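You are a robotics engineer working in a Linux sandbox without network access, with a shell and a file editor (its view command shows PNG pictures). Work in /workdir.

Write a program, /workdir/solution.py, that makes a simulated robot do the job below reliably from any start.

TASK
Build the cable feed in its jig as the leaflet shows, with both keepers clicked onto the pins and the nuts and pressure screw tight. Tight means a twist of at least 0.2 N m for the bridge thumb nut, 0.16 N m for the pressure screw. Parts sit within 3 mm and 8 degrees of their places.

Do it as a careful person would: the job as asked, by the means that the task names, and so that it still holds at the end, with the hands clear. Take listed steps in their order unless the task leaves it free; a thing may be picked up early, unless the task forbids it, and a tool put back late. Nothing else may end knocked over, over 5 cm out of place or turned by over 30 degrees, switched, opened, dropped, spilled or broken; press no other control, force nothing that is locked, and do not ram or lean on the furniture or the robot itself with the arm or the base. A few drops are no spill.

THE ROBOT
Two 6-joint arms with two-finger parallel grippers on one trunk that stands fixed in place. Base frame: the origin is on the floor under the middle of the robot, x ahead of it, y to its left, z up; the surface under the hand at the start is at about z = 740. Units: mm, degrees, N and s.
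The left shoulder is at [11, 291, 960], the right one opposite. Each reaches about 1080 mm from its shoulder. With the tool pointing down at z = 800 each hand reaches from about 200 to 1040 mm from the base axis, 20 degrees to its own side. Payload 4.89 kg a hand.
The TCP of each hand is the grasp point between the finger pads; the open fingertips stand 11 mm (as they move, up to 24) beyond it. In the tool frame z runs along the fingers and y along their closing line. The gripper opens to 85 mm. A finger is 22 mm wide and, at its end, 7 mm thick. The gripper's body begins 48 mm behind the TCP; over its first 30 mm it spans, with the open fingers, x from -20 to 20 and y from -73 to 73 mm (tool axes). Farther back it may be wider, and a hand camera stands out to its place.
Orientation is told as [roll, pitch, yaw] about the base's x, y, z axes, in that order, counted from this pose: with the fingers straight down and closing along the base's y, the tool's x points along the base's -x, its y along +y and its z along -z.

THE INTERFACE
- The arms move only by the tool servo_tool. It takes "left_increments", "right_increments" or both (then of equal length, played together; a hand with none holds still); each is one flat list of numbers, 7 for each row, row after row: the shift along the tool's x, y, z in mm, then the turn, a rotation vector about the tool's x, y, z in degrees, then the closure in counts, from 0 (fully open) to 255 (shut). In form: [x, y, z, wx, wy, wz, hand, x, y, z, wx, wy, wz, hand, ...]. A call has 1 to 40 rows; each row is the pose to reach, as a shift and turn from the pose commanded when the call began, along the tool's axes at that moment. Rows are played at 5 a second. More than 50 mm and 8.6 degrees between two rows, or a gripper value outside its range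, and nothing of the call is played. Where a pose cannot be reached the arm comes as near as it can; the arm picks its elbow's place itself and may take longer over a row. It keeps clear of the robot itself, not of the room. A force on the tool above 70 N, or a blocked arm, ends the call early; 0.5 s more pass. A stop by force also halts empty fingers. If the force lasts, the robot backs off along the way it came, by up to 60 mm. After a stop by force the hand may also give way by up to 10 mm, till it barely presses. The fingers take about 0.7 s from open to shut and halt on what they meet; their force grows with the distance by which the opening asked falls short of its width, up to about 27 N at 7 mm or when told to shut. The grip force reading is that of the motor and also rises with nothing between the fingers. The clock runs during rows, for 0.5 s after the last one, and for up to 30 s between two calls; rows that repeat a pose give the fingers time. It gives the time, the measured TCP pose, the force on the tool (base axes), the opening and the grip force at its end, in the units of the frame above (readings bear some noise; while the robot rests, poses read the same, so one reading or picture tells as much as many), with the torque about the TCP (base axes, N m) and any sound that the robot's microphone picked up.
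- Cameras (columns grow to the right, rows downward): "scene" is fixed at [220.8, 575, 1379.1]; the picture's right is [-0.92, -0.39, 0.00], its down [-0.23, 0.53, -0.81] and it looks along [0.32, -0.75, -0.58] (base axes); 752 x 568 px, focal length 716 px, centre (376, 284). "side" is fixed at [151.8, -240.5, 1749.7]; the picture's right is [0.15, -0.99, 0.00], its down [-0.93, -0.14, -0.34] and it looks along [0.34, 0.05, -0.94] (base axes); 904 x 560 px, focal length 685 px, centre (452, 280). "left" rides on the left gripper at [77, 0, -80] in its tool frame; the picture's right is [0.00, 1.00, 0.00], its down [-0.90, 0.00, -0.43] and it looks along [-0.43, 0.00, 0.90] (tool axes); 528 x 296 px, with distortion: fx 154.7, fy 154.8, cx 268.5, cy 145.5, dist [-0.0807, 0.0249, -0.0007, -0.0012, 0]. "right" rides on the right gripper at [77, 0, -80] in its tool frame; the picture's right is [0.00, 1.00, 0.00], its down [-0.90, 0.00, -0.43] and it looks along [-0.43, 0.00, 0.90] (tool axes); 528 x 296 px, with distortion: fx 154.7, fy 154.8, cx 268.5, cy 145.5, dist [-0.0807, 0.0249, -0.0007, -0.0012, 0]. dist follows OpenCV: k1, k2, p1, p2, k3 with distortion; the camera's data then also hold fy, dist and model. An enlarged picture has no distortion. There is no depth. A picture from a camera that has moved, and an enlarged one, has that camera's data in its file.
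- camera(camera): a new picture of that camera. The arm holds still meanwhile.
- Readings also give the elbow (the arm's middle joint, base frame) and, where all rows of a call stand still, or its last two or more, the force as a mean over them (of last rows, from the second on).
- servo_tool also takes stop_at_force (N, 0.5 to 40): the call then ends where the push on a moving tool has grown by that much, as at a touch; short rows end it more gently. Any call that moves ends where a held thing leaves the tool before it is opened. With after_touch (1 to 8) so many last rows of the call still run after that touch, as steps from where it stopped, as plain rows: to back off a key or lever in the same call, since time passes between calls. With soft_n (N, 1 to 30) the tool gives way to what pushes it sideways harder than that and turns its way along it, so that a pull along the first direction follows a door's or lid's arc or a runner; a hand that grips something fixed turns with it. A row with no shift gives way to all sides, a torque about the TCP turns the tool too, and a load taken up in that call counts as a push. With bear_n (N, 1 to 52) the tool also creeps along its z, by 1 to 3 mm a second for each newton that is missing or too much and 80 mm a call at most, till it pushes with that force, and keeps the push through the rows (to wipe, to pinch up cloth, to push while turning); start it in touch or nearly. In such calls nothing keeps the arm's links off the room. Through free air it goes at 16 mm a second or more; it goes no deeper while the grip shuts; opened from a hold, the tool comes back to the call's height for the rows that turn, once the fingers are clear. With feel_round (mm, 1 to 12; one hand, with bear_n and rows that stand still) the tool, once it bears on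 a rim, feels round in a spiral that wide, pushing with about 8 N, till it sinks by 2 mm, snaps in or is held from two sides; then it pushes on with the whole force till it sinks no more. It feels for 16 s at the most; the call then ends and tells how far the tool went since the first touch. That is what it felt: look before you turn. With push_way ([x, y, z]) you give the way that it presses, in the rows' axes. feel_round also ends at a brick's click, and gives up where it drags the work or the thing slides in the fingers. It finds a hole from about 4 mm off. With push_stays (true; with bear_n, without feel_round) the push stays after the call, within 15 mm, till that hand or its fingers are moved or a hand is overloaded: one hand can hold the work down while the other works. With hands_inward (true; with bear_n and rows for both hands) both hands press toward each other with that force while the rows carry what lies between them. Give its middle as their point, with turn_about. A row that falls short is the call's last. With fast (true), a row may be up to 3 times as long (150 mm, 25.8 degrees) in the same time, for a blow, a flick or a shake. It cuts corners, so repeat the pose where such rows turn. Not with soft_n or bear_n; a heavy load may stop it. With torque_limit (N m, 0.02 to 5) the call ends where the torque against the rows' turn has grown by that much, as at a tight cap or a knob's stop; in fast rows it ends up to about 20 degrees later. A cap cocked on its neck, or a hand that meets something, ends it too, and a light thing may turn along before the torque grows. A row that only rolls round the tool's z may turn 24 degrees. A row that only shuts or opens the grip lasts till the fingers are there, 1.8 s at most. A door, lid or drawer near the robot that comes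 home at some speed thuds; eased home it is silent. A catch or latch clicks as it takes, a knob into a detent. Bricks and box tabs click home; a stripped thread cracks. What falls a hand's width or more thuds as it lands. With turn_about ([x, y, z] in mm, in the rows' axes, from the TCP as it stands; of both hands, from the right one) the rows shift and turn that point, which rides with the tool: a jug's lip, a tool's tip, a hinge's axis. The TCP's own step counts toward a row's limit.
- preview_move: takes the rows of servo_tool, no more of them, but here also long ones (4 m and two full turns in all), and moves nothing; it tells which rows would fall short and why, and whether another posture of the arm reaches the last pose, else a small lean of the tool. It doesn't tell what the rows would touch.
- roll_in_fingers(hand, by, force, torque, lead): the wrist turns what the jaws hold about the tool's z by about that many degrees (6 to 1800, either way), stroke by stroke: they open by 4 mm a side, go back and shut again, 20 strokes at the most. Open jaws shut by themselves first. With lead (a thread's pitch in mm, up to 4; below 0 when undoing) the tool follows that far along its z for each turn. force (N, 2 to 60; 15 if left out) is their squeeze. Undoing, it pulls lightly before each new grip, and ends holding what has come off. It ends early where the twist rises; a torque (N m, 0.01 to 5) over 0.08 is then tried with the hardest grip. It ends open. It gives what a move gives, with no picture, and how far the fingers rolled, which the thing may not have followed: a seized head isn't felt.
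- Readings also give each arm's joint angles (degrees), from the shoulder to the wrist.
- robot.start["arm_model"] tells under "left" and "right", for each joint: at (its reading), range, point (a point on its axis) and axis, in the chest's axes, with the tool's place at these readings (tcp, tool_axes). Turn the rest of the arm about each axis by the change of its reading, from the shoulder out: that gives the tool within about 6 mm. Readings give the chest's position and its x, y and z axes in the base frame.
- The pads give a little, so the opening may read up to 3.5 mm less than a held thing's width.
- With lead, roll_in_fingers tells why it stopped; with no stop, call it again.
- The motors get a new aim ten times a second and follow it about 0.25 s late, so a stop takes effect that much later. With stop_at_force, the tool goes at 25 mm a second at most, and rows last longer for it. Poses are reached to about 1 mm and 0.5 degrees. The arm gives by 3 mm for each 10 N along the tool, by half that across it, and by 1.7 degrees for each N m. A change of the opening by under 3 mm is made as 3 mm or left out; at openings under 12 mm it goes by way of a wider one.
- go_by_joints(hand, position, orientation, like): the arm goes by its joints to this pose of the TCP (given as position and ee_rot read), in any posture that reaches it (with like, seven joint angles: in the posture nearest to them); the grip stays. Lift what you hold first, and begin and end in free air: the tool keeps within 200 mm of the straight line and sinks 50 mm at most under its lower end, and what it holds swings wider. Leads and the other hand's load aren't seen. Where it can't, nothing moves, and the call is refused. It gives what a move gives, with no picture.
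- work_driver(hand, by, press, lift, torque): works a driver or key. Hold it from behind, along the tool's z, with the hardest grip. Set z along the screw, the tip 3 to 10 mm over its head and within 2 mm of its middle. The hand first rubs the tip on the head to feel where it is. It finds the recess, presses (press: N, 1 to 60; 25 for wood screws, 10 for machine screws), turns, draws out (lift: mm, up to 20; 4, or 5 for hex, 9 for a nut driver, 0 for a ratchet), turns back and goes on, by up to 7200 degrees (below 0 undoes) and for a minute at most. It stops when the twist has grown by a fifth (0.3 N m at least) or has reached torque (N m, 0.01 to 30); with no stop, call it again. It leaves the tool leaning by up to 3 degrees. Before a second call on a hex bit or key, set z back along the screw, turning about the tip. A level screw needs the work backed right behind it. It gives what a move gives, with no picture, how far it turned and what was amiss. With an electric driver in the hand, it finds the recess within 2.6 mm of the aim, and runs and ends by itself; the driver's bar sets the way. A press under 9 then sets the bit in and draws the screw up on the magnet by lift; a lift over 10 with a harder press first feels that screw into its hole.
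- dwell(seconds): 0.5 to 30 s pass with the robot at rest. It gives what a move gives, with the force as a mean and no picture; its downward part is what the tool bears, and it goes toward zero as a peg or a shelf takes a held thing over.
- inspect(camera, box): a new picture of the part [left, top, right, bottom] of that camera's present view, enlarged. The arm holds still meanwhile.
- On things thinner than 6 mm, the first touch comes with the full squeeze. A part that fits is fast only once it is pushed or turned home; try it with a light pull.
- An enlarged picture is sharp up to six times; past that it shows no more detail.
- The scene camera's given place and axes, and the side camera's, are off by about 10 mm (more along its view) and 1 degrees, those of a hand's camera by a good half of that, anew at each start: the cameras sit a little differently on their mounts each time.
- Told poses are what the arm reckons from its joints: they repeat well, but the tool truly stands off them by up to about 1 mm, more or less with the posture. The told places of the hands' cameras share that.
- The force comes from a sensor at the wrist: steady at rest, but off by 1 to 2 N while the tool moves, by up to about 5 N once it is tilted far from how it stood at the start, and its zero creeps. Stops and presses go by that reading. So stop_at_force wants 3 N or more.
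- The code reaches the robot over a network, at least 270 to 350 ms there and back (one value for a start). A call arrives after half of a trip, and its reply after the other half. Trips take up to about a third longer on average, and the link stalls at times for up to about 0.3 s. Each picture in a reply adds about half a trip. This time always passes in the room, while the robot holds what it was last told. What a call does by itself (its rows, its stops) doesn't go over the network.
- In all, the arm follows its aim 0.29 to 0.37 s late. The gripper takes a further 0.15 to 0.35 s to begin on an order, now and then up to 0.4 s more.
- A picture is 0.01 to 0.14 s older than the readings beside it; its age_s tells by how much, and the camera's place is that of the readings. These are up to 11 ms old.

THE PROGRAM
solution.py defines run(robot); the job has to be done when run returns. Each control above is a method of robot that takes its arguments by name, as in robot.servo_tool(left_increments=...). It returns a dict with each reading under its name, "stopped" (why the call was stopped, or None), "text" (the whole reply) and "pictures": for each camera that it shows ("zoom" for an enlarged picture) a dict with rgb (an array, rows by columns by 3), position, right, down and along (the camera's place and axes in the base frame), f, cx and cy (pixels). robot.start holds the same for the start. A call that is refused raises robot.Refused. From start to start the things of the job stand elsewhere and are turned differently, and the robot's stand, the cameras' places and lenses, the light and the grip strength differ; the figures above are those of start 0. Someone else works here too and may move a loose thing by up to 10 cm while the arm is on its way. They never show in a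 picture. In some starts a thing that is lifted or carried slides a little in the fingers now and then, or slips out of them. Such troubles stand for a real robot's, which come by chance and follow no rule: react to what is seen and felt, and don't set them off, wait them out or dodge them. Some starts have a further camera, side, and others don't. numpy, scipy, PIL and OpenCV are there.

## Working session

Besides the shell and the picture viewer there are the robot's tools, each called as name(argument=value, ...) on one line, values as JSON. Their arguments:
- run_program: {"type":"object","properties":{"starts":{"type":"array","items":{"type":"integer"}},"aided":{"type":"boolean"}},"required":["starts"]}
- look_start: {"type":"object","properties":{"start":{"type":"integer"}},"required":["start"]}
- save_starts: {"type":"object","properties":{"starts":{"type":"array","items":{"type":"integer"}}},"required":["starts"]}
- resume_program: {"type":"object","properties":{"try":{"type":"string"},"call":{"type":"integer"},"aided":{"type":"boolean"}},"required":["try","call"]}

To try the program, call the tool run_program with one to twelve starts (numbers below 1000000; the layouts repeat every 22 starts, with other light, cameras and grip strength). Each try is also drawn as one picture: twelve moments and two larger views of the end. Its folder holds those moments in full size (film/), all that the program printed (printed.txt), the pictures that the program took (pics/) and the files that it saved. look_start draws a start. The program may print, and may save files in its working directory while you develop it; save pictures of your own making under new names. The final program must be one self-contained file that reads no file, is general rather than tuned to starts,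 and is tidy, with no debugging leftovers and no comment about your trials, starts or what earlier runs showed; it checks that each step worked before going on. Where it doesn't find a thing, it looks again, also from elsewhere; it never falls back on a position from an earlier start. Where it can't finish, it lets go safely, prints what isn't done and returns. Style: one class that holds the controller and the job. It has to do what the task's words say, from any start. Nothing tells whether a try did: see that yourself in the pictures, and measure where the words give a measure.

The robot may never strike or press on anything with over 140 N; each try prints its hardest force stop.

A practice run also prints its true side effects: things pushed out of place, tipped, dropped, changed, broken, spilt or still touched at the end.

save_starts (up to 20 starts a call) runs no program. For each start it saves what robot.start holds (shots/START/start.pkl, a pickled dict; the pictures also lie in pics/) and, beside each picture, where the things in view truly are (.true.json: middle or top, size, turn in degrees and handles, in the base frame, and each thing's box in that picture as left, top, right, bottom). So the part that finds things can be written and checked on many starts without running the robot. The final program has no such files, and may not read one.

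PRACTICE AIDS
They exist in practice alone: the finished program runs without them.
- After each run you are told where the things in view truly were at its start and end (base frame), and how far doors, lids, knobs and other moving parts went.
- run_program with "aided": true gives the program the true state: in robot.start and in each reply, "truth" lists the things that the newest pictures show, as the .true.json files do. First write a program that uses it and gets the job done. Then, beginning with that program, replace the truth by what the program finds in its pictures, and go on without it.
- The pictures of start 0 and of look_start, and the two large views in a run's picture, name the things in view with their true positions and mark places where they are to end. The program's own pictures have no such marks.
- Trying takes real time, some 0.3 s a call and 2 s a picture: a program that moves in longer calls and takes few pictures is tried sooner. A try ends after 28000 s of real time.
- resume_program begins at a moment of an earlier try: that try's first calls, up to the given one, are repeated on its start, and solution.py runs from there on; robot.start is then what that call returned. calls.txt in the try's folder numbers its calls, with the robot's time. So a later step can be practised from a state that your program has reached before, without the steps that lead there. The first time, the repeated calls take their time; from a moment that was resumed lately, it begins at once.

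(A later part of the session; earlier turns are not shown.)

```bash
cd /workdir && cat src/e_plan.py; cat dev/h_stress.py; grep -n "def between" -A22 src/a_geom.py; grep -n "def attitude" -A16 src/a_geom.py
```

```text
# ---------------------------------------------------------------- planning grips and ways

TRAVEL_Z = 160.0
STAND_OFF = 45.0
WRIST_BACK, WRIST_RANGE = 242.0, 520.0


def upright(tips, yaw=0.0):
    """The pose of the open tool that points down with its fingertips at a point."""
    return pose(np.array(tips) + finger_reach(85) * Z, turn(Z * yaw) @ DOWN)


def backed(T, by):
    """A tool pose drawn back along the fingers."""
    return T @ pose(-by * Z)


def attitude(T):
    """A tool pose as position, lean and yaw, so that poses can be blended."""
    lean = swing(-Z, T[:3, 2])
    level = lean.T @ T[:3, :3] @ DOWN
    return np.r_[T[:3, 3], turn_of(lean), np.degrees(np.arctan2(level[1, 0], level[0, 0]))]


def between(A, B, stride, twist=8.0):
    """Poses from A to B, at most a stride and a twist apart."""
    a, b = attitude(A), attitude(B)
    shift, lean, yaw = map(np.linalg.norm, np.split(b - a, (3, 6)))
    n = int(max(shift / stride, (lean + yaw) / twist)) + 1
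    return [pose(x[:3], turn(x[3:6]) @ turn(Z * x[6]) @ DOWN) for x in np.linspace(a, b, n + 1)[1:]]


def leans_and_yaws(poses):
    """How far each of many tool poses leans, and how far it is turned about the vertical."""
    level = poses[:, :3, :3] @ DOWN
    yaws = np.arctan2(level[:, 1, 0] - level[:, 0, 1], level[:, 0, 0] + level[:, 1, 1])
    return np.degrees(np.arccos(np.clip(level[:, 2, 2], -1, 1))), np.degrees(yaws)


def spun_like(kind, T, like):
    """A part's pose, turned about the part's own axis of symmetry to be as near as it can to another."""
    if kind.axis is None:
        return T
    return pose(T[:3, 3], swing(like[:3, :3] @ kind.axis, T[:3, :3] @ kind.axis) @ like[:3, :3])


def heights_of(taken):
    """How high the large things beside the board may rise over each cell of the grid."""
    depth = CELL * cv2.distanceTransform(on_table(taken).astype(np.uint8), cv2.DIST_L2, 5)
    return TABLE_Z + np.where(depth > 0, np.minimum(1.8 * depth + 5, 280), -20).astype(np.float32)


def height_at(heights, points):
    cells = np.round((points[:, :2] - (GRID_X[0], GRID_Y[0])) / CELL).astype(int)
    return heights[tuple(np.clip(cells, 0, np.array(heights.shape) - 1).T)]


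def room_for(T, width, obstacles, heights):
    """The least distance of the hand, at a pose and an opening, from the things round it and from its bounds.

    The wrist has to stay within a range to either side of the jig, or the forearm could meet a wall.
    """
    points = carry(T, gripper(round(width)).skin)
    return min(clearance(points, obstacles, 6.0), 0.5 * (points[:, 2] - height_at(heights, points)).min() + 1,
               WRIST_RANGE - abs(backed(T, WRIST_BACK)[1, 3]))


def receptions(kind, grip, width):
    """The ways in which a second hand can take a part that the first holds with this grip, the easiest first.

    Yields its hold and its pose in the first hand's frame.
    """
    options = [(hold, grip @ twin @ hold.tool) for hold in kind.holds for twin in kind.twins]
    options = [(hold, T) for hold, T in options if angle(T[:3, 2], Z) > 70]
    shut, open_ = ([(gripper(round(width + play)), np.eye(4))] for play in (0, 9))
    for hold, T in sorted(options, key=lambda option: option[0].cost + angle(option[1][:3, 2], Z) / 15)[:60]:
        coming, holding = gripper(round(hold.width + 10)).skin, gripper(round(hold.width)).skin
        if (all(clearance(carry(backed(T, by), coming), shut, 4) > 2 for by in (0, 12, 30))
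                and all(clearance(carry(pose(Z * by) @ T, holding), open_, 4) > 2 for by in (0, 12, 30))):
            yield hold, T


def meetings(kind, grip, width, side):
    """The ways of passing a part on from the hand on one side, both hands leaning alike from above.

    Yields the taking hand's hold, its pose in the giving hand's frame, and the giving hand's pose.
    """
    for hold, relative in itertools.islice(receptions(kind, grip, width), 4):
        down, across = unit(Z + relative[:3, 2]), unit(Z - relative[:3, 2])
        for heading in (0, 25, -25, 50, -50):
            toward = turn(Z * heading) @ (Y * -side)
            R = np.column_stack([toward, -Z, np.cross(toward, -Z)]) @ np.array([across, down, np.cross(across, down)])
            offer = pose((-110, side * 60, 240) - 20 * R[:, 2], R)
            if max(abs(attitude(T)[6]) for T in (offer, offer @ relative)) < 125:
                yield hold, relative, offer


def is_free(kind, hold):
    """Whether the hand in a hold keeps off the part, but for its pads."""
    if hold.free is None:
        hold.free = clearance(carry(hold.tool, gripper(round(hold.width)).skin), [(kind.body, np.eye(4))]) > -0.7
    return hold.free


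def onward_cost(kind, hold, side):
    """How awkward it is for the hand on one side to pass a part on from a hold."""
    if side not in hold.onward:
        costs = (other.cost / 2 + max(angle(T[:3, 2], Z) - 90, 0) / 5
                 for other, T, _ in meetings(kind, inverse(hold.tool), hold.width, side))
        hold.onward[side] = next(costs, np.inf)
    return hold.onward[side]


def plan_grasps(part, purpose, side, obstacles, heights):
    """The best ways of taking a part in order to "fit", "pass" or "shift" it: holds, tool poses and openings."""
    kind = part.kind
    holds = kind.holds if purpose == "fit" else kind.catches
    tools = (part.pose @ kind.twins[:, None] @ np.array([hold.tool for hold in holds])).reshape(-1, 4, 4)
    leans, yaws = leans_and_yaws(tools)
    costs = np.tile([hold.cost for hold in holds], len(kind.twins)) + leans / 8 + np.abs(yaws) / 60
    costs += 12 * np.abs(tools[:, 2, 1]) * (purpose != "fit")
    bottom = carry(part.pose, kind.body.skin)[:, 2].min()
    costs[(leans > 52) | (np.abs(yaws) > 112) | (tools[:, 2, 3] < bottom + 12)] = np.inf
    plans, tried = [], set()
    for i in np.argsort(costs):
        hold, T = holds[i % len(holds)], tools[i]
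        if not np.isfinite(costs[i]) or len(tried) > 1500 or sum(plan.cost < costs[i] for plan in plans) > 2:
            break
        mark = (T.round(1) + 0.0).tobytes()
        if mark in tried:
            continue
        tried.add(mark)
        least = room_for(T, hold.width, obstacles, heights) if is_free(kind, hold) else 0
        cost = costs[i] + (onward_cost(kind, hold, side) if purpose == "pass" and least > 1.5 else 0)
        if least <= 1.5 or not np.isfinite(cost):
            continue
        way = [backed(T, by) for by in (0, 10, 25)] + [shifted(backed(T, STAND_OFF), Z * by) for by in (0, 40, 100)]
        for play in (14, 8):
            room = min(least, *(room_for(step, hold.width + play, obstacles, heights) for step in way))
            if room > 1.5:
                plans.append(Record(hold=hold, tool=T, opening=hold.width + play,
                                    cost=cost + 2 * max(4 - room, 0) + (14 - play) / 4))
    return sorted(plans, key=lambda plan: plan.cost)


def free_spot(kind, obstacles, heights, side):
    """A spot on the ground with room for a part and the hand, as near to the board's end on one side as may be."""
    def merit(spot):
        near = spot + np.array([[0, 0, 8], [0, 0, 40], [0, 0, 100]])
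        rim = spot + (kind.radius + 25) * np.array([X, -X, Y, -Y])
        if (ground(rim[:, 0], rim[:, 1]) != spot[2]).any() or height_at(heights, rim).max() > TABLE_Z:
            return -np.inf
        return clearance(near, obstacles, kind.radius + 55) - np.linalg.norm(spot - (-70, side * 200, 0)) / 30

    spots = [np.array([x, y, ground(x, y)]) for x in range(-110, 190, 15) for y in range(-420, 421, 15) if abs(y) > 90]
    return max(spots, key=merit)


def laying_pose(load, spot, obstacles, heights):
    """The tool pose that lays a held part on a spot, in a way that it rests if the hand has room for that."""
    kind = load.kind
    twins = kind.twins[::1 if kind.axis is None else 2]
    poses = np.array([shifted(T @ twin, spot) for T in kind.lying for twin in twins])
    tools = poses @ inverse(load.grip)
    leans, yaws = leans_and_yaws(tools)
    for i in np.argsort(leans + [alike(kind, T, np.eye(4)) / 10 for T in poses]):
        if leans[i] < 50 and abs(yaws[i]) < 105 and room_for(tools[i], load.width + 9, obstacles, heights) > 1.5:
            return tools[i]
    depth = max(carry(load.grip, kind.body.skin)[:, 2].max(), finger_reach(load.width) + 2)
    return pose(spot + depth * Z, DOWN)


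class Stress(Dev):
    drops=0
    def pick_up(self,part,purposes):
        hand,purpose=Dev.pick_up(self,part,purposes)
        if self.drops>0:
            self.drops-=1
            T=self.aimed(hand); up=self.rng.choice([0,40,80,120,140]); toward=-unit(T[:3,3]*(1,1,0))*self.rng.uniform(0,30)*(up>100)
            self.glide(hand,between(T,shifted(T,up*Z+toward),25))
            print('DROP',part.kind.name,up,self.tool(hand)[:3,3])
            self.set_jaws(hand,hand.load.width+8); hand.counts=255
            self.play(hand,between(self.aimed(hand),shifted(self.aimed(hand),40*Z),20)); self.set_jaws(hand,0)
            self.check_load(hand)
        return hand,purpose
    def pop(self):
        k=[p for p in self.fitted if p.kind is KEEPER][self.rng.integers(2)]
        hand,plan,_=self.choose_grasp(k,('fit',)); self.grasp(hand,k,plan)
        for i in range(14):
            self.play(hand,[shifted(self.aimed(hand),0.7*Z)]*2)
            print('  pull',self.tool(hand)[2,3],self.read(hand,'wrist_force'),self.heard)
            if 'pop' in self.heard: break
        self.let_go(hand); self.heard.discard('pop')
    def twist(self):
        for p in [p for p in self.fitted if p.kind.twist]:
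            hand=self.nearer(p.pose); part=self.check_seat(hand,p.kind,p.pose)
            hand,plan,_=self.choose_grasp(part,('fit',)); self.grasp(hand,part,plan)
            self.reply=self.robot.dwell(seconds=0.5); t0=self.read(hand,'torque')[2]; out=[]
            for i in range(10):
                self.play(hand,[self.aimed(hand)@spin(Z*1.5)]*3); out.append(round(self.read(hand,'torque')[2]-t0,2))
            print('TWIST',p.kind.name,out,[ (t.get('name'),t.get('turn')) for t in self.reply.get('truth',[]) if 'nut' in t.get('name','')])
            self.let_go(hand)
def run(robot):
    j=Stress(robot); j.rng=np.random.default_rng(int(robot.start['pictures']['scene']['rgb'].sum()))
    t0=time.time()
    try:
        j.prepare()
        for kind,seat in STEPS:
            j.reply=j.robot.dwell(seconds=0.5); j.save(); n=len(j.fitted); j.tag=f'{n:02d}'
            print('=== step',n,kind.name,'call',j.robot.n,'clock',j.reply['clock'],'real',round(time.time()-t0))
            j.drops=int(j.rng.random()<0.45)
            if n==6: j.pop()
            if n==9: j.heard.add('pop')
            j.step(kind,seat)
        j.twist()
        print('=== end call',j.robot.n)
    except Exception:
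        print(traceback.format_exc()); _print('FAILED at',len(j.fitted))
    j.withdraw()
```

```bash
cd /workdir && awk '/^=== step 18/,/^=== step 19/' runs/022_start55/log.txt | cut -c1-260 | head -90; grep -h "rolled" runs/020_*/log.txt | cut -c1-60,100-260 | head -60
```

```text
=== step 18 pressure screw call 1001 clock 2666.6 real 3703
examine pressure screw -> pressure screw [  -2.91 -298.     34.23] [-0.02  0.03  1.  ] 0.95 0.69
plan right fit 0.7 49 [  -2.39 -298.28   51.14    0.92    1.77    0.    -29.89]
last look 0.85 0.65 [ 0.06 -0.4  -0.01] [-0.    0.01 -0.05]
  call 1010 right {'stop_at_force': 7} at [  -1.68 -299.38   50.24] off aim [ 0.64 -0.7  -0.89] F [-0.9  0.3 -0.5] w 49.2 | 
clasp pressure screw 35 35.2
twin [ -0.    -0.   149.53   0.     0.     0.    -0.  ] room 6.0
watch [  38.67  140.91  316.6   -43.47   11.65    0.   -105.  ]
jig seen right 0.76 [ 0.06 -0.    0.02] [ 0.    0.   -0.02]
jig seen left 0.67 [ 0.35  0.07 -0.  ] [ 0.   -0.    0.01]
   fits [(0.54, 1.16), (0.49, 1.08), (0.46, 1.01), (0.56, 1.14), (0.46, 1.03), (0.52, 1.08)]
in hand 0.54 [-0.15  0.13 -0.41] [ 0.07 -1.93  0.09]
carrier seen 0.71 [  0.44  -0.69 111.09] [-0.02 -0.02 -0.16]
  call 1020 right {'stop_at_force': 7} at [  1.44  -1.03 172.63] off aim [ 0.61 -0.2  -0.37] F [-1.1  0.1 -1.1] w 35.2 | 
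  call 1021 right {'stop_at_force': 7} at [  1.49  -1.28 147.33] off aim [ 0.66 -0.45  0.83] F [-1.1  0.2  2. ] w 35.2 | 
insert [0. 0. 0.] [ 0.66 -0.45 -1.67] [-0.06 -0.09 -0.07]
rolled [ 1.26  0.05 -0.48] -130.54703425005178 52.0 : [[1.0, 0.0, 0.0], [0.0, 1.0, 0.0], [0.0, 0.0, 1.0]] | fingers rolled: 1030.0 | strokes: 7
rolled [ 0.36 -0.65  0.43] -131.44288152672337 52.0 : [[1.0, 0.0, 0.0], [0.0, 1.0, 0.0], [0.0, 0.0, 1.0]] | fingers rolled: 900.0 | strokes: 6
rolled [ 0.16 -0.45  0.73] -131.9407845492124 52.0 : [[1.0, 0.0, 0.0], [0.0, 1.0, 0.0], [0.0, 0.0, 1.0]] | fingers rolled: 900.0 | strokes: 6
rolled [ 0.77 -1.15  2.13] -132.1383311535214 52.0 : [[1.0, 0.0, 0.0], [0.0, 1.0, 0.0], [0.0, 0.0, 1.0]] | fingers rolled: 900.0 | strokes: 6
rolled [ 1.17 -0.64  2.83] -132.53961581889362 52.0 : [[1.0, 0.0, 0.0], [0.0, 1.0, 0.0], [0.0, 0.0, 1.0]] | fingers rolled: 900.0 | strokes: 6
rolled [ 0.87 -1.44  3.33] -132.8437659133755 52.0 : [[1.0, 0.0, 0.0], [0.0, 1.0, 0.0], [0.0, 0.0, 1.0]] | fingers rolled: 900.0 | strokes: 6
Trouble: the pressure screw is not tight.
seated pressure screw 0.62 0.66 [ 0.47 -0.26 -0.92] [ 1.13 -0.37 48.23]
seated pressure screw 0.62 0.67 [ 0.51 -0.24 -0.91] [ 1.18 -0.58 48.3 ]
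plan right fit 0.3 49 [  0.5   -0.6  148.6    1.15   0.12   0.   -11.77]
last look 0.69 0.62 [ 0.03  0.15 -0.05] [ 0.    0.02 -0.17]
  call 1041 right {'stop_at_force': 7} at [  0.49  -0.57 148.83] off aim [-0.05 -0.12  0.27] F [-0.6  0.7 -0.4] w 49.2 | 
clasp pressure screw 35 35.6
  call 1043 right {'stop_at_force': 10} at [  0.69  -0.67 149.03] off aim [ 0.66 -0.33  0.  ] F [-0.9  0.5 -0.2] w 35.6 | 
  call 1044 right {'stop_at_force': 7} at [  0.59  -0.47 149.03] off aim [ 0.56 -0.13  2.01] F [-1.1 -0.6  4.1] w 35.6 | 
insert [0. 0. 0.] [ 0.56 -0.13 -0.49] [ 0.07  0.02 -0.06]
rolled [ 0.86 -1.03  0.71] -131.82893031545416 53.2 : [[1.0, 0.0, 0.0], [0.0, 1.0, 0.0], [0.0, 0.0, 1.0]] | fingers rolled: 1020.0 | strokes: 7
rolled [ 0.56 -1.03  1.91] -132.4307966214213 52.0 : [[1.0, 0.0, 0.0], [0.0, 1.0, 0.0], [0.0, 0.0, 1.0]] | fingers rolled: 900.0 | strokes: 6
rolled [ 0.66 -0.53  3.11] -132.73460461429553 52.0 : [[1.0, 0.0, 0.0], [0.0, 1.0, 0.0], [0.0, 0.0, 1.0]] | fingers rolled: 900.0 | strokes: 6
rolled [ 0.47 -1.02  4.21] -132.83551890836102 52.0 : [[1.0, 0.0, 0.0], [0.0, 1.0, 0.0], [0.0, 0.0, 1.0]] | fingers rolled: 900.0 | strokes: 6
rolled [ 0.07 -0.92  6.01] -133.133085783716 52.0 : [[1.0, 0.0, 0.0], [0.0, 1.0, 0.0], [0.0, 0.0, 1.0]] | fingers rolled: 900.0 | strokes: 6
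rolled [-0.73 -1.02  7.11] -133.63003504715095 52.0 : [[1.0, 0.0, 0.0], [0.0, 1.0, 0.0], [0.0, 0.0, 1.0]] | fingers rolled: 900.0 | strokes: 6
Trouble: the pressure screw is not tight.
seated pressure screw 0.62 0.67 [ 0.19 -0.6  -0.79] [ 1.32 -0.46 47.55]
seated pressure screw 0.62 0.66 [ 0.12 -0.72 -0.93] [ 1.33 -0.74 47.5 ]
plan right fit 0.4 49 [  0.23  -1.   148.73   1.35   0.11   0.   -12.45]
last look 0.68 0.61 [ 0.19 -0.1  -0.04] [-0.    0.02 -0.04]
  call 1064 right {'stop_at_force': 7} at [  0.49  -1.27 149.13] off aim [ 0.07 -0.17  0.44] F [-0.8  0.2 -0.1] w 49.2 | 
clasp pressure screw 35 35.6
  call 1066 right {'stop_at_force': 10} at [  0.29  -1.07 148.83] off aim [ 0.26 -0.67  0.  ] F [ 1.  -1.5  0.3] w 35.6 | 
  call 1067 right {'stop_at_force': 7} at [  0.19  -0.97 148.83] off aim [ 0.16 -0.57  1.81] F [ 1.  -2.2  2.5] w 35.6 | 
insert [0. 0. 0.] [ 0.16 -0.57 -0.69] [-0.18 -0.18 -0.29]
rolled [ 0.36 -1.07  0.11] -133.0308340334025 52.0 : [[1.0, 0.0, 0.0], [0.0, 1.0, 0.0], [0.0, 0.0, 1.0]] | fingers rolled: 1020.0 | strokes: 7
rolled [ 0.66 -0.97  0.81] -133.53296803114208 52.0 : [[1.0, 0.0, 0.0], [0.0, 1.0, 0.0], [0.0, 0.0, 1.0]] | fingers rolled: 900.0 | strokes: 6
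rolled [-0.44 -1.27  1.31] -134.03148307798918 52.0 : [[1.0, 0.0, 0.0], [0.0, 1.0, 0.0], [0.0, 0.0, 1.0]] | fingers rolled: 900.0 | strokes: 6
rolled [-0.54 -1.37  0.91] -134.93128679837005 52.0 : [[1.0, 0.0, 0.0], [0.0, 1.0, 0.0], [0.0, 0.0, 1.0]] | fingers rolled: 900.0 | strokes: 6
rolled [-0.14 -1.37  2.41] -135.43164961503874 52.0 : [[1.0, 0.0, 0.0], [0.0, 1.0, 0.0], [0.0, 0.0, 1.0]] | fingers rolled: 900.0 | strokes: 6
rolled [ 0.17 -2.06  3.61] -135.63539250088567 52.0 : [[1.0, 0.0, 0.0], [0.0, 1.0, 0.0], [0.0, 0.0, 1.0]] | fingers rolled: 900.0 | strokes: 6
Trouble: the pressure screw is not tight.
seated pressure screw 0.64 0.68 [ 0.88 -0.27 -0.77] [ 0.91  1.27 43.81]
seated pressure screw 0.64 0.69 [ 0.94 -0.27 -0.82] [ 0.89  1.43 43.8 ]
plan right fit 0.5 49 [  1.31  -0.38 148.75   0.36   1.48   0.   -16.18]
last look 0.67 0.61 [ 0.06 -0.08 -0.04] [0.02 0.04 0.44]
  call 1087 right {'stop_at_force': 7} at [  2.09  -0.58 148.62] off aim [ 0.7  -0.12 -0.08] F [-1.3  0.1  0.7] w 49.2 | 
clasp pressure screw 35 35.2
  call 1089 right {'stop_at_force': 10} at [  1.19  -0.07 148.93] off aim [0.76 0.03 0.  ] F [-0.4 -1.3  0.5] w 35.2 | 
  call 1090 right {'stop_at_force': 7} at [  1.09   0.03 148.83] off aim [0.65 0.13 1.81] F [ 0.  -3.1  4.6] w 35.2 | 
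insert [0. 0. 0.] [ 0.65  0.13 -0.69] [-0.16  0.11  0.25]
rolled [ 1.36 -0.87 -0.19] -126.64407533613398 52.0 : [[1.0, 0.0, 0.0], [0.0, 1.0, 0.0], [0.0, 0.0, 1.0]] | fingers rolled: 1010.0 | strokes: 7
rolled [ 1.36 -1.96  1.51] -126.54788745989714 52.0 : [[1.0, 0.0, 0.0], [0.0, 1.0, 0.0], [0.0, 0.0, 1.0]] | fingers rolled: 900.0 | strokes: 6
rolled [ 1.96 -1.26  2.41] -126.85886120924447 52.0 : [[1.0, 0.0, 0.0], [0.0, 1.0, 0.0], [0.0, 0.0, 1.0]] | fingers rolled: 900.0 | strokes: 6
rolled [ 2.76 -1.06  3.8 ] -126.87328253282907 52.0 : [[1.0, 0.0, 0.0], [0.0, 1.0, 0.0], [0.0, 0.0, 1.0]] | fingers rolled: 900.0 | strokes: 6
rolled [ 2.36 -1.56  4.41] -127.17038819711016 52.0 : [[1.0, 0.0, 0.0], [0.0, 1.0, 0.0], [0.0, 0.0, 1.0]] | fingers rolled: 900.0 | strokes: 6
rolled [ 1.97 -0.75  6.7 ] -127.07086891745578 52.0 : [[1.0, 0.0, 0.0], [0.0, 1.0, 0.0], [0.0, 0.0, 1.0]] | fingers rolled: 900.0 | strokes: 6
Trouble: the pressure screw is not tight.
seated pressure screw 0.63 0.65 [ 0.3  -0.58 -0.67] [ 0.94  1.28 53.24]
seated pressure screw 0.63 0.65 [ 0.32 -0.61 -0.72] [ 0.82  1.15 53.28]
plan right fit 0.3 49 [  0.74  -0.66 148.85   0.25   1.51   0.    -6.76]
last look 0.76 0.65 [-0.18  0.13 -0.04] [-0.    0.06  0.13]
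  call 1110 right {'stop_at_force': 7} at [  0.29  -0.57 148.63] off aim [-0.29 -0.05 -0.18] F [-0.6  0.3  0.5] w 49.2 | 
clasp pressure screw 35 35.2
  call 1112 right {'stop_at_force': 10} at [  0.79  -0.17 148.83] off aim [ 0.35 -0.1  -0.  ] F [-1.5 -1.1  0.4] w 35.2 | 
  call 1113 right {'stop_at_force': 7} at [  0.69  -0.37 148.83] off aim [ 0.25 -0.3   1.81] F [-1.5 -0.6  4.7] w 35.2 | 
insert [0. 0. 0.] [ 0.25 -0.3  -0.69] [-0.1   0.09  0.12]
rolled [ 1.05 -0.6   1.01] -127.43507130790707 52.0 : [[1.0, 0.0, 0.0], [0.0, 1.0, 0.0], [0.0, 0.0, 1.0]] | fingers rolled: 1020.0 | strokes: 7
rolled [ 1.05 -0.79  1.91] -127.63589785599467 52.0 : [[1.0, 0.0, 0.0], [0.0, 1.0, 0.0], [0.0, 0.0, 1.0]] | fingers rolled: 900.0 | strokes: 6
rolled [ 0.95 -1.89  2.61] -128.03636478547534 52.0 : [[1.0, 0.0, 0.0], [0.0, 1.0, 0.0], [0.0, 0.0, 1.0]] | fingers rolled: 900.0 | strokes: 6
rolled [ 1.45 -2.29  3.01] -127.93845286750712 52.0 : [[1.0, 0.0, 0.0], [0.0, 1.0, 0.0], [0.0, 0.0, 1.0]] | fingers rolled: 900.0 | strokes: 6
rolled [ 3.16 -2.59  4.21] -128.55285937719813 52.0 : [[1.0, 0.0, 0.0], [0.0, 1.0, 0.0], [0.0, 0.0, 1.0]] | fingers rolled: 900.0 | strokes: 6
rolled [ 2.86 -1.49  5.5 ] -129.05201439232283 53.2 : [[1.0, 0.0, 0.0], [0.0, 1.0, 0.0], [0.0, 0.0, 1.0]] | fingers rolled: 900.0 | strokes: 6
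Trouble: the pressure screw is not tight.
seated pressure screw 0.34 0.32 [-0.03 -0.31  0.74] [ 0.58  0.9  -1.39]
seated pressure screw 0.59 0.65 [ 1.58 -1.07 -0.27] [ 1.79  2.44 49.92]
plan right fit 0.5 49 [  2.43  -1.24 149.23   0.57   2.88   0.   -10.07]
rolled [-0.31 -0.08  3.03] -110.00887482991575 38.9 : [[1.0, 1.0]] | stops so far: 1 | fingers rolled: 1010.0 | strokes: 7
rolled [-0.01  0.01 -1.07] -110.10820333077099 38.9 : [[1.0, 1.0]] | stops so far: 1 | fingers rolled: 900.0 | strokes: 6
rolled [-0.01  0.11 -0.57] 51.69144377757814 38.5 0.0, 1.0, 1 | fingers rolled: 181.0 | strokes: 4 | stopped: the twist at the wrist rose to the torque asked for
rolled [-1.33  0.18  5.57] -120.10917898388482 38.5 : [[1.0, 1.0]] | stops so far: 1 | fingers rolled: 1020.0 | strokes: 7
rolled [-1.23 -0.52  2.47] -119.71190175002819 38.5 : [[1.0, 1.0]] | stops so far: 1 | fingers rolled: 900.0 | strokes: 6
rolled [-1.33 -0.02  2.27] -49.20683505721703 38.5 0.0, 1.0, 1 | fingers rolled: 128.0 | strokes: 3 | stopped: the twist at the wrist rose to the torque asked for
rolled [-2.95 -0.08  5.88] -119.50809718134417 51.8 : [[1.0, 1.0]] | stops so far: 1 | fingers rolled: 1020.0 | strokes: 7
rolled [-0.85  0.53  3.78] -119.00816996204628 51.8 : [[1.0, 1.0]] | stops so far: 1 | fingers rolled: 900.0 | strokes: 6
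rolled [-2.25  0.32  4.28] 60.091610620579466 52.6 0.0, 1.0, 1 | fingers rolled: 227.0 | strokes: 4 | stopped: the twist at the wrist rose to the torque asked for
rolled [-0.9  -0.01  5.19] -130.44943411565183 39.2 : [[1.0, 1.0]] | fingers rolled: 1030.0 | strokes: 7
rolled [-0.6  -0.01  2.29] -130.6457964861789 38.4 : [[1.0, 1.0]] | fingers rolled: 900.0 | strokes: 6
rolled [-0.5   0.09  1.39] 20.45233020478662 38.4 [1.0, 0.0,] | fingers rolled: 256.0 | strokes: 4 | stopped: the twist at the wrist rose to the torque asked for
rolled [ 0.1  -0.03  3.4 ] -140.54514159054918 38.4 : [[1.0, 1.0]] | fingers rolled: 1040.0 | strokes: 7
rolled [ 0.5  -0.03  1.3 ] -140.44862344288572 38.4 : [[1.0, 1.0]] | fingers rolled: 900.0 | strokes: 6
rolled [0.5  0.17 0.6 ] 4.755003070369331 38.4 [1.0, 0.0, 0. fingers rolled: 256.0 | strokes: 4 | stopped: the twist at the wrist rose to the torque asked for
rolled [-1.   -0.64  4.93] -130.24705419066717 52.1 : [[1.0, 1.0]] | fingers rolled: 1030.0 | strokes: 7
rolled [-0.4  -0.23  2.83] -129.94751215542914 52.1 : [[1.0, 1.0]] | fingers rolled: 900.0 | strokes: 6
rolled [-0.7  -0.33  2.53] 3.9500398743894 52.4 [1.0, 0.0, 0| fingers rolled: 205.0 | strokes: 4 | stopped: the twist at the wrist rose to the torque asked for
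rolled [ 0.49 -0.42  4.1 ] -120.31672489235143 38.9 : [[1.0, 1.0]] | fingers rolled: 1020.0 | strokes: 7
rolled [0.69 0.38 1.5 ] -121.11830585305182 38.4 : [[1.0, 0.0]] | fingers rolled: 900.0 | strokes: 6
rolled [ 0.49 -0.32  0.4 ] -2.0168734301847917 38.4 [1.0, 0.0]] | fingers rolled: 281.0 | strokes: 4 | stopped: the twist at the wrist rose to the torque asked for
rolled [-0.96 -0.3   4.66] -130.81536714218024 38.4 : [[1.0, 1.0]] | fingers rolled: 1030.0 | strokes: 7
rolled [-0.46 -0.    1.76] -130.72291237532508 38.4 : [[1.0, 1.0]] | fingers rolled: 900.0 | strokes: 6
rolled [ 0.14 -0.1   0.86] 9.683495102319242 38.4 [1.0, 0.0,] | fingers rolled: 255.0 | strokes: 4 | stopped: the twist at the wrist rose to the torque asked for
rolled [-0.08  0.09  5.52] -130.11721729501915 52.1 : [[1.0, 1.0]] | fingers rolled: 1030.0 | strokes: 7
rolled [-0.18 -0.01  3.72] -130.2168500757064 52.1 : [[1.0, 1.0]] | fingers rolled: 900.0 | strokes: 6
rolled [0.02 0.29 4.02] 2.6828404723644375 52.1 [1.0, 0.0, 0| fingers rolled: 204.0 | strokes: 4 | stopped: the twist at the wrist rose to the torque asked for
rolled [-0.62  0.1   3.3 ] -110.30176273892411 38.8 : [[1.0, 1.0]] | fingers rolled: 1010.0 | strokes: 7
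rolled [-1.23 -0.1   1.2 ] -110.00071714467843 38.4 : [[1.0, 1.0]] | fingers rolled: 900.0 | strokes: 6
rolled [-1.13  0.2   1.2 ] 50.09720168623177 38.4 [1.0, 0.0,] | fingers rolled: 181.0 | strokes: 4 | stopped: the twist at the wrist rose to the torque asked for
rolled [-0.42  0.45  4.41] 170.71536773424137 38.4 : [[1.0, 1.0]] | fingers rolled: 1090.0 | strokes: 7
rolled [-0.32  0.25  3.51] 170.7143704159173 38.4 : [[1.0, 0.0]] | fingers rolled: 900.0 | strokes: 6
rolled [-0.21 -0.65  6.51] -9.183890796007733 0.0 : [[1.0, 0.0]] | fingers rolled: 0.0 | strokes: 0 | stopped: the grip shut on nothing
rolled [-0.14 -0.07 -0.86] -114.59826986672381 39.3 [[1.0, 0.0]] | fingers rolled: 78.0 | strokes: 3 | stopped: the twist at the wrist rose to the torque asked for
rolled [-2.03 -0.37  5.4 ] -110.39844731960854 52.0 : [[1.0, 1.0]] | fingers rolled: 1010.0 | strokes: 7
rolled [-1.74 -0.27  3.6 ] -110.39456061042063 52.0 : [[1.0, 1.0]] | fingers rolled: 900.0 | strokes: 6
rolled [-1.74  0.13  3.7 ] 60.814198452109 52.4 [1.0, 0.0, 0| fingers rolled: 228.0 | strokes: 4 | stopped: the twist at the wrist rose to the torque asked for
rolled [-0.25  0.31  4.26] -119.75344418263428 38.5 : [[1.0, 1.0]] | fingers rolled: 1020.0 | strokes: 7
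rolled [ 0.05 -0.2   1.86] -119.85061655040282 38.5 : [[1.0, 1.0]] | fingers rolled: 900.0 | strokes: 6
rolled [ 0.05 -0.1   1.46] 10.450368507770943 38.5 [1.0, 0.0]] | fingers rolled: 277.0 | strokes: 4 | stopped: the twist at the wrist rose to the torque asked for
rolled [-0.22 -0.52  5.71] -129.3516992631088 38.5 : [[1.0, 1.0]] | fingers rolled: 1030.0 | strokes: 7
rolled [-1.12 -0.53  3.51] -128.9503559050371 38.5 : [[1.0, 1.0]] | fingers rolled: 900.0 | strokes: 6
rolled [-1.12 -0.13  3.31] 12.45029552524954 38.5 [1.0, 0.0,] | fingers rolled: 252.0 | strokes: 4 | stopped: the twist at the wrist rose to the torque asked for
rolled [-1.09 -0.33  4.03] -120.25170948422212 52.0 : [[1.0, 1.0]] | fingers rolled: 840.0 | strokes: 6
rolled [-0.29  0.27  2.03] -120.65016444502312 52.0 : [[1.0, 1.0]] | fingers rolled: 900.0 | strokes: 6
rolled [-0.29  0.07  1.83] 61.14939548177091 52.5 [1.0, 0.0,] | fingers rolled: 406.0 | strokes: 5 | stopped: the twist at the wrist rose to the torque asked for
rolled [0.66 0.22 5.02] -120.37900931457858 38.9 : [[1.0, 0.0]] | fingers rolled: 1020.0 | strokes: 7
rolled [ 0.55 -0.18  2.82] -120.08145868764322 38.3 : [[1.0, 1.0]] | fingers rolled: 900.0 | strokes: 6
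rolled [0.55 0.42 1.92] -1.2790502911059343 38.3 [1.0, 0.0,  | fingers rolled: 281.0 | strokes: 4 | stopped: the twist at the wrist rose to the torque asked for
rolled [0.56 0.19 4.31] -129.67834430135113 38.3 : [[1.0, 0.0]] | fingers rolled: 1030.0 | strokes: 7
rolled [-0.34  0.1   2.82] -128.7816399771737 38.3 : [[1.0, 1.0]] | fingers rolled: 900.0 | strokes: 6
rolled [0.26 0.1  2.02] 9.5240766884624 38.3 [1.0, 0.0, 0.0]ingers rolled: 251.0 | strokes: 4 | stopped: the twist at the wrist rose to the torque asked for
rolled [-0.63 -0.31  4.33] -120.07621721030895 52.5 : [[1.0, 1.0]] | fingers rolled: 1020.0 | strokes: 7
rolled [-0.53 -0.01  2.13] -119.37810987397316 52.5 : [[1.0, 1.0]] | fingers rolled: 900.0 | strokes: 6
rolled [-0.23  0.09  2.43] 62.12534734408339 52.5 [1.0, 0.0,] | fingers rolled: 226.0 | strokes: 4 | stopped: the twist at the wrist rose to the torque asked for
rolled [-0.61 -0.3   5.43] -120.61326164936379 38.4 : [[1.0, 1.0]] | fingers rolled: 1020.0 | strokes: 7
rolled [0.18 0.49 3.12] -120.91938355017345 38.4 : [[1.0, 0.0]] | fingers rolled: 900.0 | strokes: 6
rolled [-0.02  0.49  2.62] 15.48581246949598 38.4 [1.0, 0.0,] | fingers rolled: 254.0 | strokes: 4 | stopped: the twist at the wrist rose to the torque asked for
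rolled [-0.67 -0.24  3.15] -130.71456726560137 38.4 : [[1.0, 1.0]] | fingers rolled: 1030.0 | strokes: 7
rolled [-0.48 -0.05 -0.65] -130.2188939094192 38.4 : [[1.0, 1.0]] | fingers rolled: 900.0 | strokes: 6
```

```bash
cd /workdir && awk '/^=== step 11/,/^=== step 12/' runs/022_start50/log.txt | cut -c1-220 | head -70
```

```text
=== step 11 top roller call 592 clock 1401.2 real 1977
examine top roller -> top roller [-170.9   273.51    0.43] [0. 0. 1.] 0.84 0.67
plan left fit 0.3 34 [-170.9   273.51   31.46    0.      0.      0.     16.34]
last look 0.73 0.65 [-0.37 -0.54 -0.01] [-0.01 -0.    0.02]
  call 602 left {'stop_at_force': 7} at [-170.81  273.12   31.59] off aim [0.46 0.15 0.14] F [-0.4  0.4  0.5] w 33.6 | 
clasp top roller 20 20.0
DROP top roller 40 [-171.53  273.82   95.59]
Trouble: the top roller slipped out of the fingers.
seated top roller 0.35 0.21 [ 0.05 -0.    0.04] [-0.   -1.07 -0.4 ]
seated top roller 0.5 0.28 [-0.1   0.38  5.59] [-0.   -0.91 -0.37]
survey 0 [('bridge', [86, -185, 11], 1.0, 1.19), ('screw', [-2, -298, 32], 1.0, 0.97), ('hood', [91, -61, 10], 1.0, 1.17), ('roller', [-177, 247, 2], 0.6, 1.05), ('nut', [-90, -56, 8], 1.0, 1.19), ('nut', [-2, -109, 8], 
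examine top roller -> top roller [-177.57  246.52    1.56] [0.81 0.   0.58] 1.16 0.71
preview left hand would fall short: row 12, 13, 14, 15, 16, 17 (row 12: the arm would meet the robot's body; short by 18.0 mm and 0.0 degrees; another posture of the arm reaches the last pose)
preview left hand would fall short: row 11, 12, 13, 14, 15, 16, 17 (row 11: the arm would meet the robot's body; short by 6.0 mm and 0.0 degrees; another posture of the arm reaches the last pose)
preview left hand would fall short: row 9, 10, 11, 12, 13, 14, 15 (row 9: the arm would meet the robot's body; short by 4.0 mm and 0.0 degrees; no clear posture reaches the last pose from here; it does with the tool turn
preview left hand would fall short: row 12, 13, 14, 15, 16, 17 (row 12: the arm would meet the robot's body; short by 18.0 mm and 0.0 degrees; another posture of the arm reaches the last pose)
preview left hand would fall short: row 11, 12, 13, 14, 15, 16, 17 (row 11: the arm would meet the robot's body; short by 6.0 mm and 0.0 degrees; another posture of the arm reaches the last pose)
preview left hand would fall short: row 9, 10, 11, 12, 13, 14, 15 (row 9: the arm would meet the robot's body; short by 4.0 mm and 0.0 degrees; no clear posture reaches the last pose from here; it does with the tool turn
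plan left shift 2.4 49 [-183.79  250.18   13.85   -2.81   -4.77    0.    -30.5 ]
last look 0.98 0.78 [-0.79  0.32  0.09] [-0.    0.   -0.11]
  call 645 left {'stop_at_force': 7} at [-184.77  251.06   14.04] off aim [-0.2   0.54  0.1 ] F [-0.6  0.1  0.1] w 49.3 | 
clasp top roller 35 36.0
  call 649 left {'stop_at_force': 4} at [-71.87 390.48  13.69] off aim [0.35 0.48 2.84] F [ 0.2  0.5 -0.7] w 36.0 | stopped in row 16 (left hand): the force on the tool changed by as much as was asked; the 
set down [-65. 390. -17.] [-72.22 390.    13.85   0.    -5.54   0.     0.  ] [0.81 0.   0.58] [ 0.35  0.48 -0.16]
examine top roller -> top roller [-64.2  392.45   1.56] [0.81 0.   0.58] 1.13 0.68
preview left hand would fall short: row 11, 12, 13, 14, 15 (row 11: the arm would meet the robot's body; short by 12.0 mm and 0.0 degrees; no clear posture reaches the last pose from here; it does with the tool turned by
preview left hand would fall short: row 10, 11, 12, 13, 14 (row 10: the arm would meet the robot's body; short by 4.0 mm and 0.0 degrees; no clear posture reaches the last pose from here; it does with the tool turned by 
preview left hand would fall short: row 10, 11, 12, 13, 14, 15 (row 10: the arm would meet the robot's body; short by 4.0 mm and 0.0 degrees; no clear posture reaches the last pose from here; it does with the tool turned
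preview left hand would fall short: row 12, 13, 14, 15 (row 12: the arm would meet the robot's body; short by 18.0 mm and 0.0 degrees; no clear posture reaches the last pose from here; it does with the tool turned by [-7
preview left hand would fall short: row 11, 12, 13, 14, 15 (row 11: the arm would meet the robot's body; short by 12.0 mm and 0.0 degrees; no clear posture reaches the last pose from here; it does with the tool turned by
preview left hand would fall short: row 10, 11, 12, 13, 14 (row 10: the arm would meet the robot's body; short by 4.0 mm and 0.0 degrees; no clear posture reaches the last pose from here; it does with the tool turned by 
plan left shift 0.9 49 [-65.42 392.71  14.43  -1.18  -5.41   0.   -12.26]
last look 1.17 0.92 [-0.82  0.3  -0.02] [ 0.    0.02 -0.14]
  call 666 left {'stop_at_force': 7} at [-66.68 393.19  14.48] off aim [-0.44  0.16  0.07] F [-0.4  0.8  0.4] w 48.7 | 
clasp top roller 35 35.1
  call 670 left {'stop_at_force': 4} at [-66.07 389.9   14.38] off aim [ 0.18 -0.1   2.95] F [-0.7  0.3  0.4] w 35.1 | stopped in row 16 (left hand): the force on the tool changed by as much as was asked; the 
set down [-65. 390. -17.] [-66.25 390.    14.43   0.    -5.54   0.     0.  ] [0.81 0.   0.58] [ 0.18 -0.1  -0.05]
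examine top roller -> top roller [-63.62 389.26   1.56] [0.81 0.   0.58] 1.09 0.66
preview left hand would fall short: row 10, 11, 12, 13, 14 (row 10: the arm would meet the robot's body; short by 7.0 mm and 0.0 degrees; no clear posture reaches the last pose from here; it does with the tool turned by 
preview left hand would fall short: row 10, 11, 12, 13, 14 (row 10: the arm would meet the robot's body; short by 16.0 mm and 0.0 degrees; no clear posture reaches the last pose from here; it does with the tool turned by
preview left hand would fall short: row 11, 12, 13, 14 (row 11: the arm would meet the robot's body; short by 12.0 mm and 0.0 degrees; no clear posture reaches the last pose from here; it does with the tool turned by [-1
preview left hand would fall short: row 10, 11, 12, 13 (row 10: the arm would meet the robot's body; short by 18.0 mm and 0.0 degrees; no clear posture reaches the last pose from here; it does with the tool turned by [-1
preview left hand would fall short: row 10, 11, 12, 13, 14 (row 10: the arm would meet the robot's body; short by 7.0 mm and 0.0 degrees; no clear posture reaches the last pose from here; it does with the tool turned by 
preview left hand would fall short: row 10, 11, 12, 13, 14 (row 10: the arm would meet the robot's body; short by 16.0 mm and 0.0 degrees; no clear posture reaches the last pose from here; it does with the tool turned by
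plan left shift 0.7 49 [-64.87 389.28  14.43  -0.1   -5.54   0.    -1.05]
last look 1.13 0.9 [-0.84 -0.19  0.04] [0.01 0.03 0.32]
  call 687 left {'stop_at_force': 7} at [-65.97 389.59  13.78] off aim [-0.27  0.54 -0.69] F [0.  0.2 0.6] w 48.7 | 
clasp top roller 35 35.1
  call 691 left {'stop_at_force': 4} at [-66.07 390.49  14.08] off aim [0.18 0.49 2.65] F [-0.3  0.1 -0.4] w 35.1 | stopped in row 16 (left hand): the force on the tool changed by as much as was asked; the 
set down [-65. 390. -17.] [-66.25 390.    14.43   0.    -5.54   0.     0.  ] [0.81 0.   0.58] [ 0.18  0.49 -0.35]
Trouble: the top roller cannot be taken the right way.
seated top roller 0.33 0.2 [-0.24 -0.27 -0.07] [-0.   -0.83 -0.05]
seated top roller 0.42 0.3 [-0.48 -1.55 10.15] [ 0.   -1.3  -0.66]
survey 0 [('bridge', [86, -185, 11], 1.0, 1.2), ('screw', [-2, -298, 32], 1.0, 0.97), ('hood', [91, -61, 10], 1.0, 1.16), ('roller', [-63, 390, 2], 0.6, 1.03), ('nut', [-90, -56, 8], 1.0, 1.2), ('nut', [-2, -109, 8], 1.0
examine top roller -> top roller [-63.92 389.47   1.56] [0.81 0.   0.58] 1.1 0.65
preview left hand would fall short: row 8, 9, 10, 11, 12 (row 8: the arm would meet the robot's body; short by 3.0 mm and 0.0 degrees; no clear posture reaches the last pose from here; it does with the tool turned by [-1
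preview left hand would fall short: row 8, 9, 10, 11, 12 (row 8: the arm would meet the robot's body; short by 3.0 mm and 0.0 degrees; no clear posture reaches the last pose from here; it does with the tool turned by [-1
preview left hand would fall short: row 9, 10, 11, 12 (row 9: the arm would meet the robot's body; short by 9.0 mm and 0.0 degrees; no clear posture reaches the last pose from here; it does with the tool turned by [-10.0
preview left hand would fall short: row 8, 9, 10, 11, 12 (row 8: the arm would meet the robot's body; short by 13.0 mm and 0.0 degrees; no clear posture reaches the last pose from here; it does with the tool turned by [-
preview left hand would fall short: row 8, 9, 10, 11, 12 (row 8: the arm would meet the robot's body; short by 3.0 mm and 0.0 degrees; no clear posture reaches the last pose from here; it does with the tool turned by [-1
preview left hand would fall short: row 8, 9, 10, 11, 12 (row 8: the arm would meet the robot's body; short by 3.0 mm and 0.0 degrees; no clear posture reaches the last pose from here; it does with the tool turned by [-1
plan left shift 0.7 49 [-65.17 389.47  14.43  -0.02  -5.54   0.    -0.19]
last look 1.15 0.9 [-1.13 -0.33  0.02] [-0.    0.03 -0.11]
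  call 730 left {'stop_at_force': 7} at [-66.06 388.7   14.48] off aim [ 0.23 -0.46  0.03] F [-0.8  0.2  0. ] w 49.3 | 
clasp top roller 35 35.1
  call 734 left {'stop_at_force': 4} at [-66.17 389.7   14.78] off aim [ 0.08 -0.3   3.35] F [ 0.   0.4 -1. ] w 35.1 | stopped in row 16 (left hand): the force on the tool changed by as much as was asked; the 
set down [-65. 390. -17.] [-66.25 390.    14.43   0.    -5.54   0.     0.  ] [0.81 0.   0.58] [ 0.08 -0.3   0.35]
examine top roller -> top roller [-64.18 388.92   1.56] [0.81 0.   0.58] 1.1 0.66
preview left hand would fall short: row 10, 11, 12, 13, 14 (row 10: the arm would meet the robot's body; short by 7.0 mm and 0.0 degrees; no clear posture reaches the last pose from here; it does with the tool turned by 
preview left hand would fall short: row 10, 11, 12, 13, 14 (row 10: the arm would meet the robot's body; short by 16.0 mm and 0.0 degrees; no clear posture reaches the last pose from here; it does with the tool turned by
```

```bash
cd /workdir && ls runs/022_start55 | head -30; ls runs/022_start55/* -d | wc -l; ls runs/022_start55/film; ls runs/022_start55 | grep -E "^18" | head -40; grep -n "SCREW\|BRIDGE\|NUT\|HOOD" src/b_models.py
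```

```text
calls.txt
film
film.png
log.txt
pics
printed.txt
s026_00_grasp_1.jpg
s027_00_sight_jig_2.jpg
s028_00_sight_jig_3.jpg
s029_00_sight_load_4.jpg
s030_00_sight_load_5.jpg
s031_00_check_seat_6.jpg
s032_00_check_seat_7.jpg
s035_01_grasp_8.jpg
s036_01_check_seat_9.jpg
s037_01_check_seat_0.jpg
s048_01_grasp_1.jpg
s049_01_sight_load_2.jpg
s050_01_sight_load_3.jpg
s051_01_sight_jig_4.jpg
s052_01_sight_jig_5.jpg
s053_01_sight_load_6.jpg
s054_01_sight_load_7.jpg
s055_01_check_seat_8.jpg
s056_01_check_seat_9.jpg
s059_02_grasp_0.jpg
s060_02_check_seat_1.jpg
s061_02_check_seat_2.jpg
s072_02_grasp_3.jpg
s073_02_sight_jig_4.jpg
538
00_0s.png
01_86s.png
02_216s.png
03_467s.png
04_916s.png
05_1266s.png
06_1945s.png
07_2699s.png
08_3679s.png
09_4353s.png
10_5191s.png
11_6044s.png
261:HOOD = part_kind(
265:BRIDGE = part_kind(
269:NUT = part_kind(
273:SCREW = part_kind(
278:LEAFLET = (ROLLER, PIN, KEEPER, SLEEVE, GUIDE, YOKE, TOP_ROLLER, BUSHING, HOOD, BRIDGE, NUT, SCREW)
280:LOOKALIKES = ((BRIDGE,), (YOKE,), (SCREW,), (HOOD,), (SLEEVE,), (ROLLER, TOP_ROLLER), (PIN,), (NUT, KEEPER),
282:CARRIERS = {TOP_ROLLER.name: YOKE, HOOD.name: YOKE, SCREW.name: BRIDGE}
```

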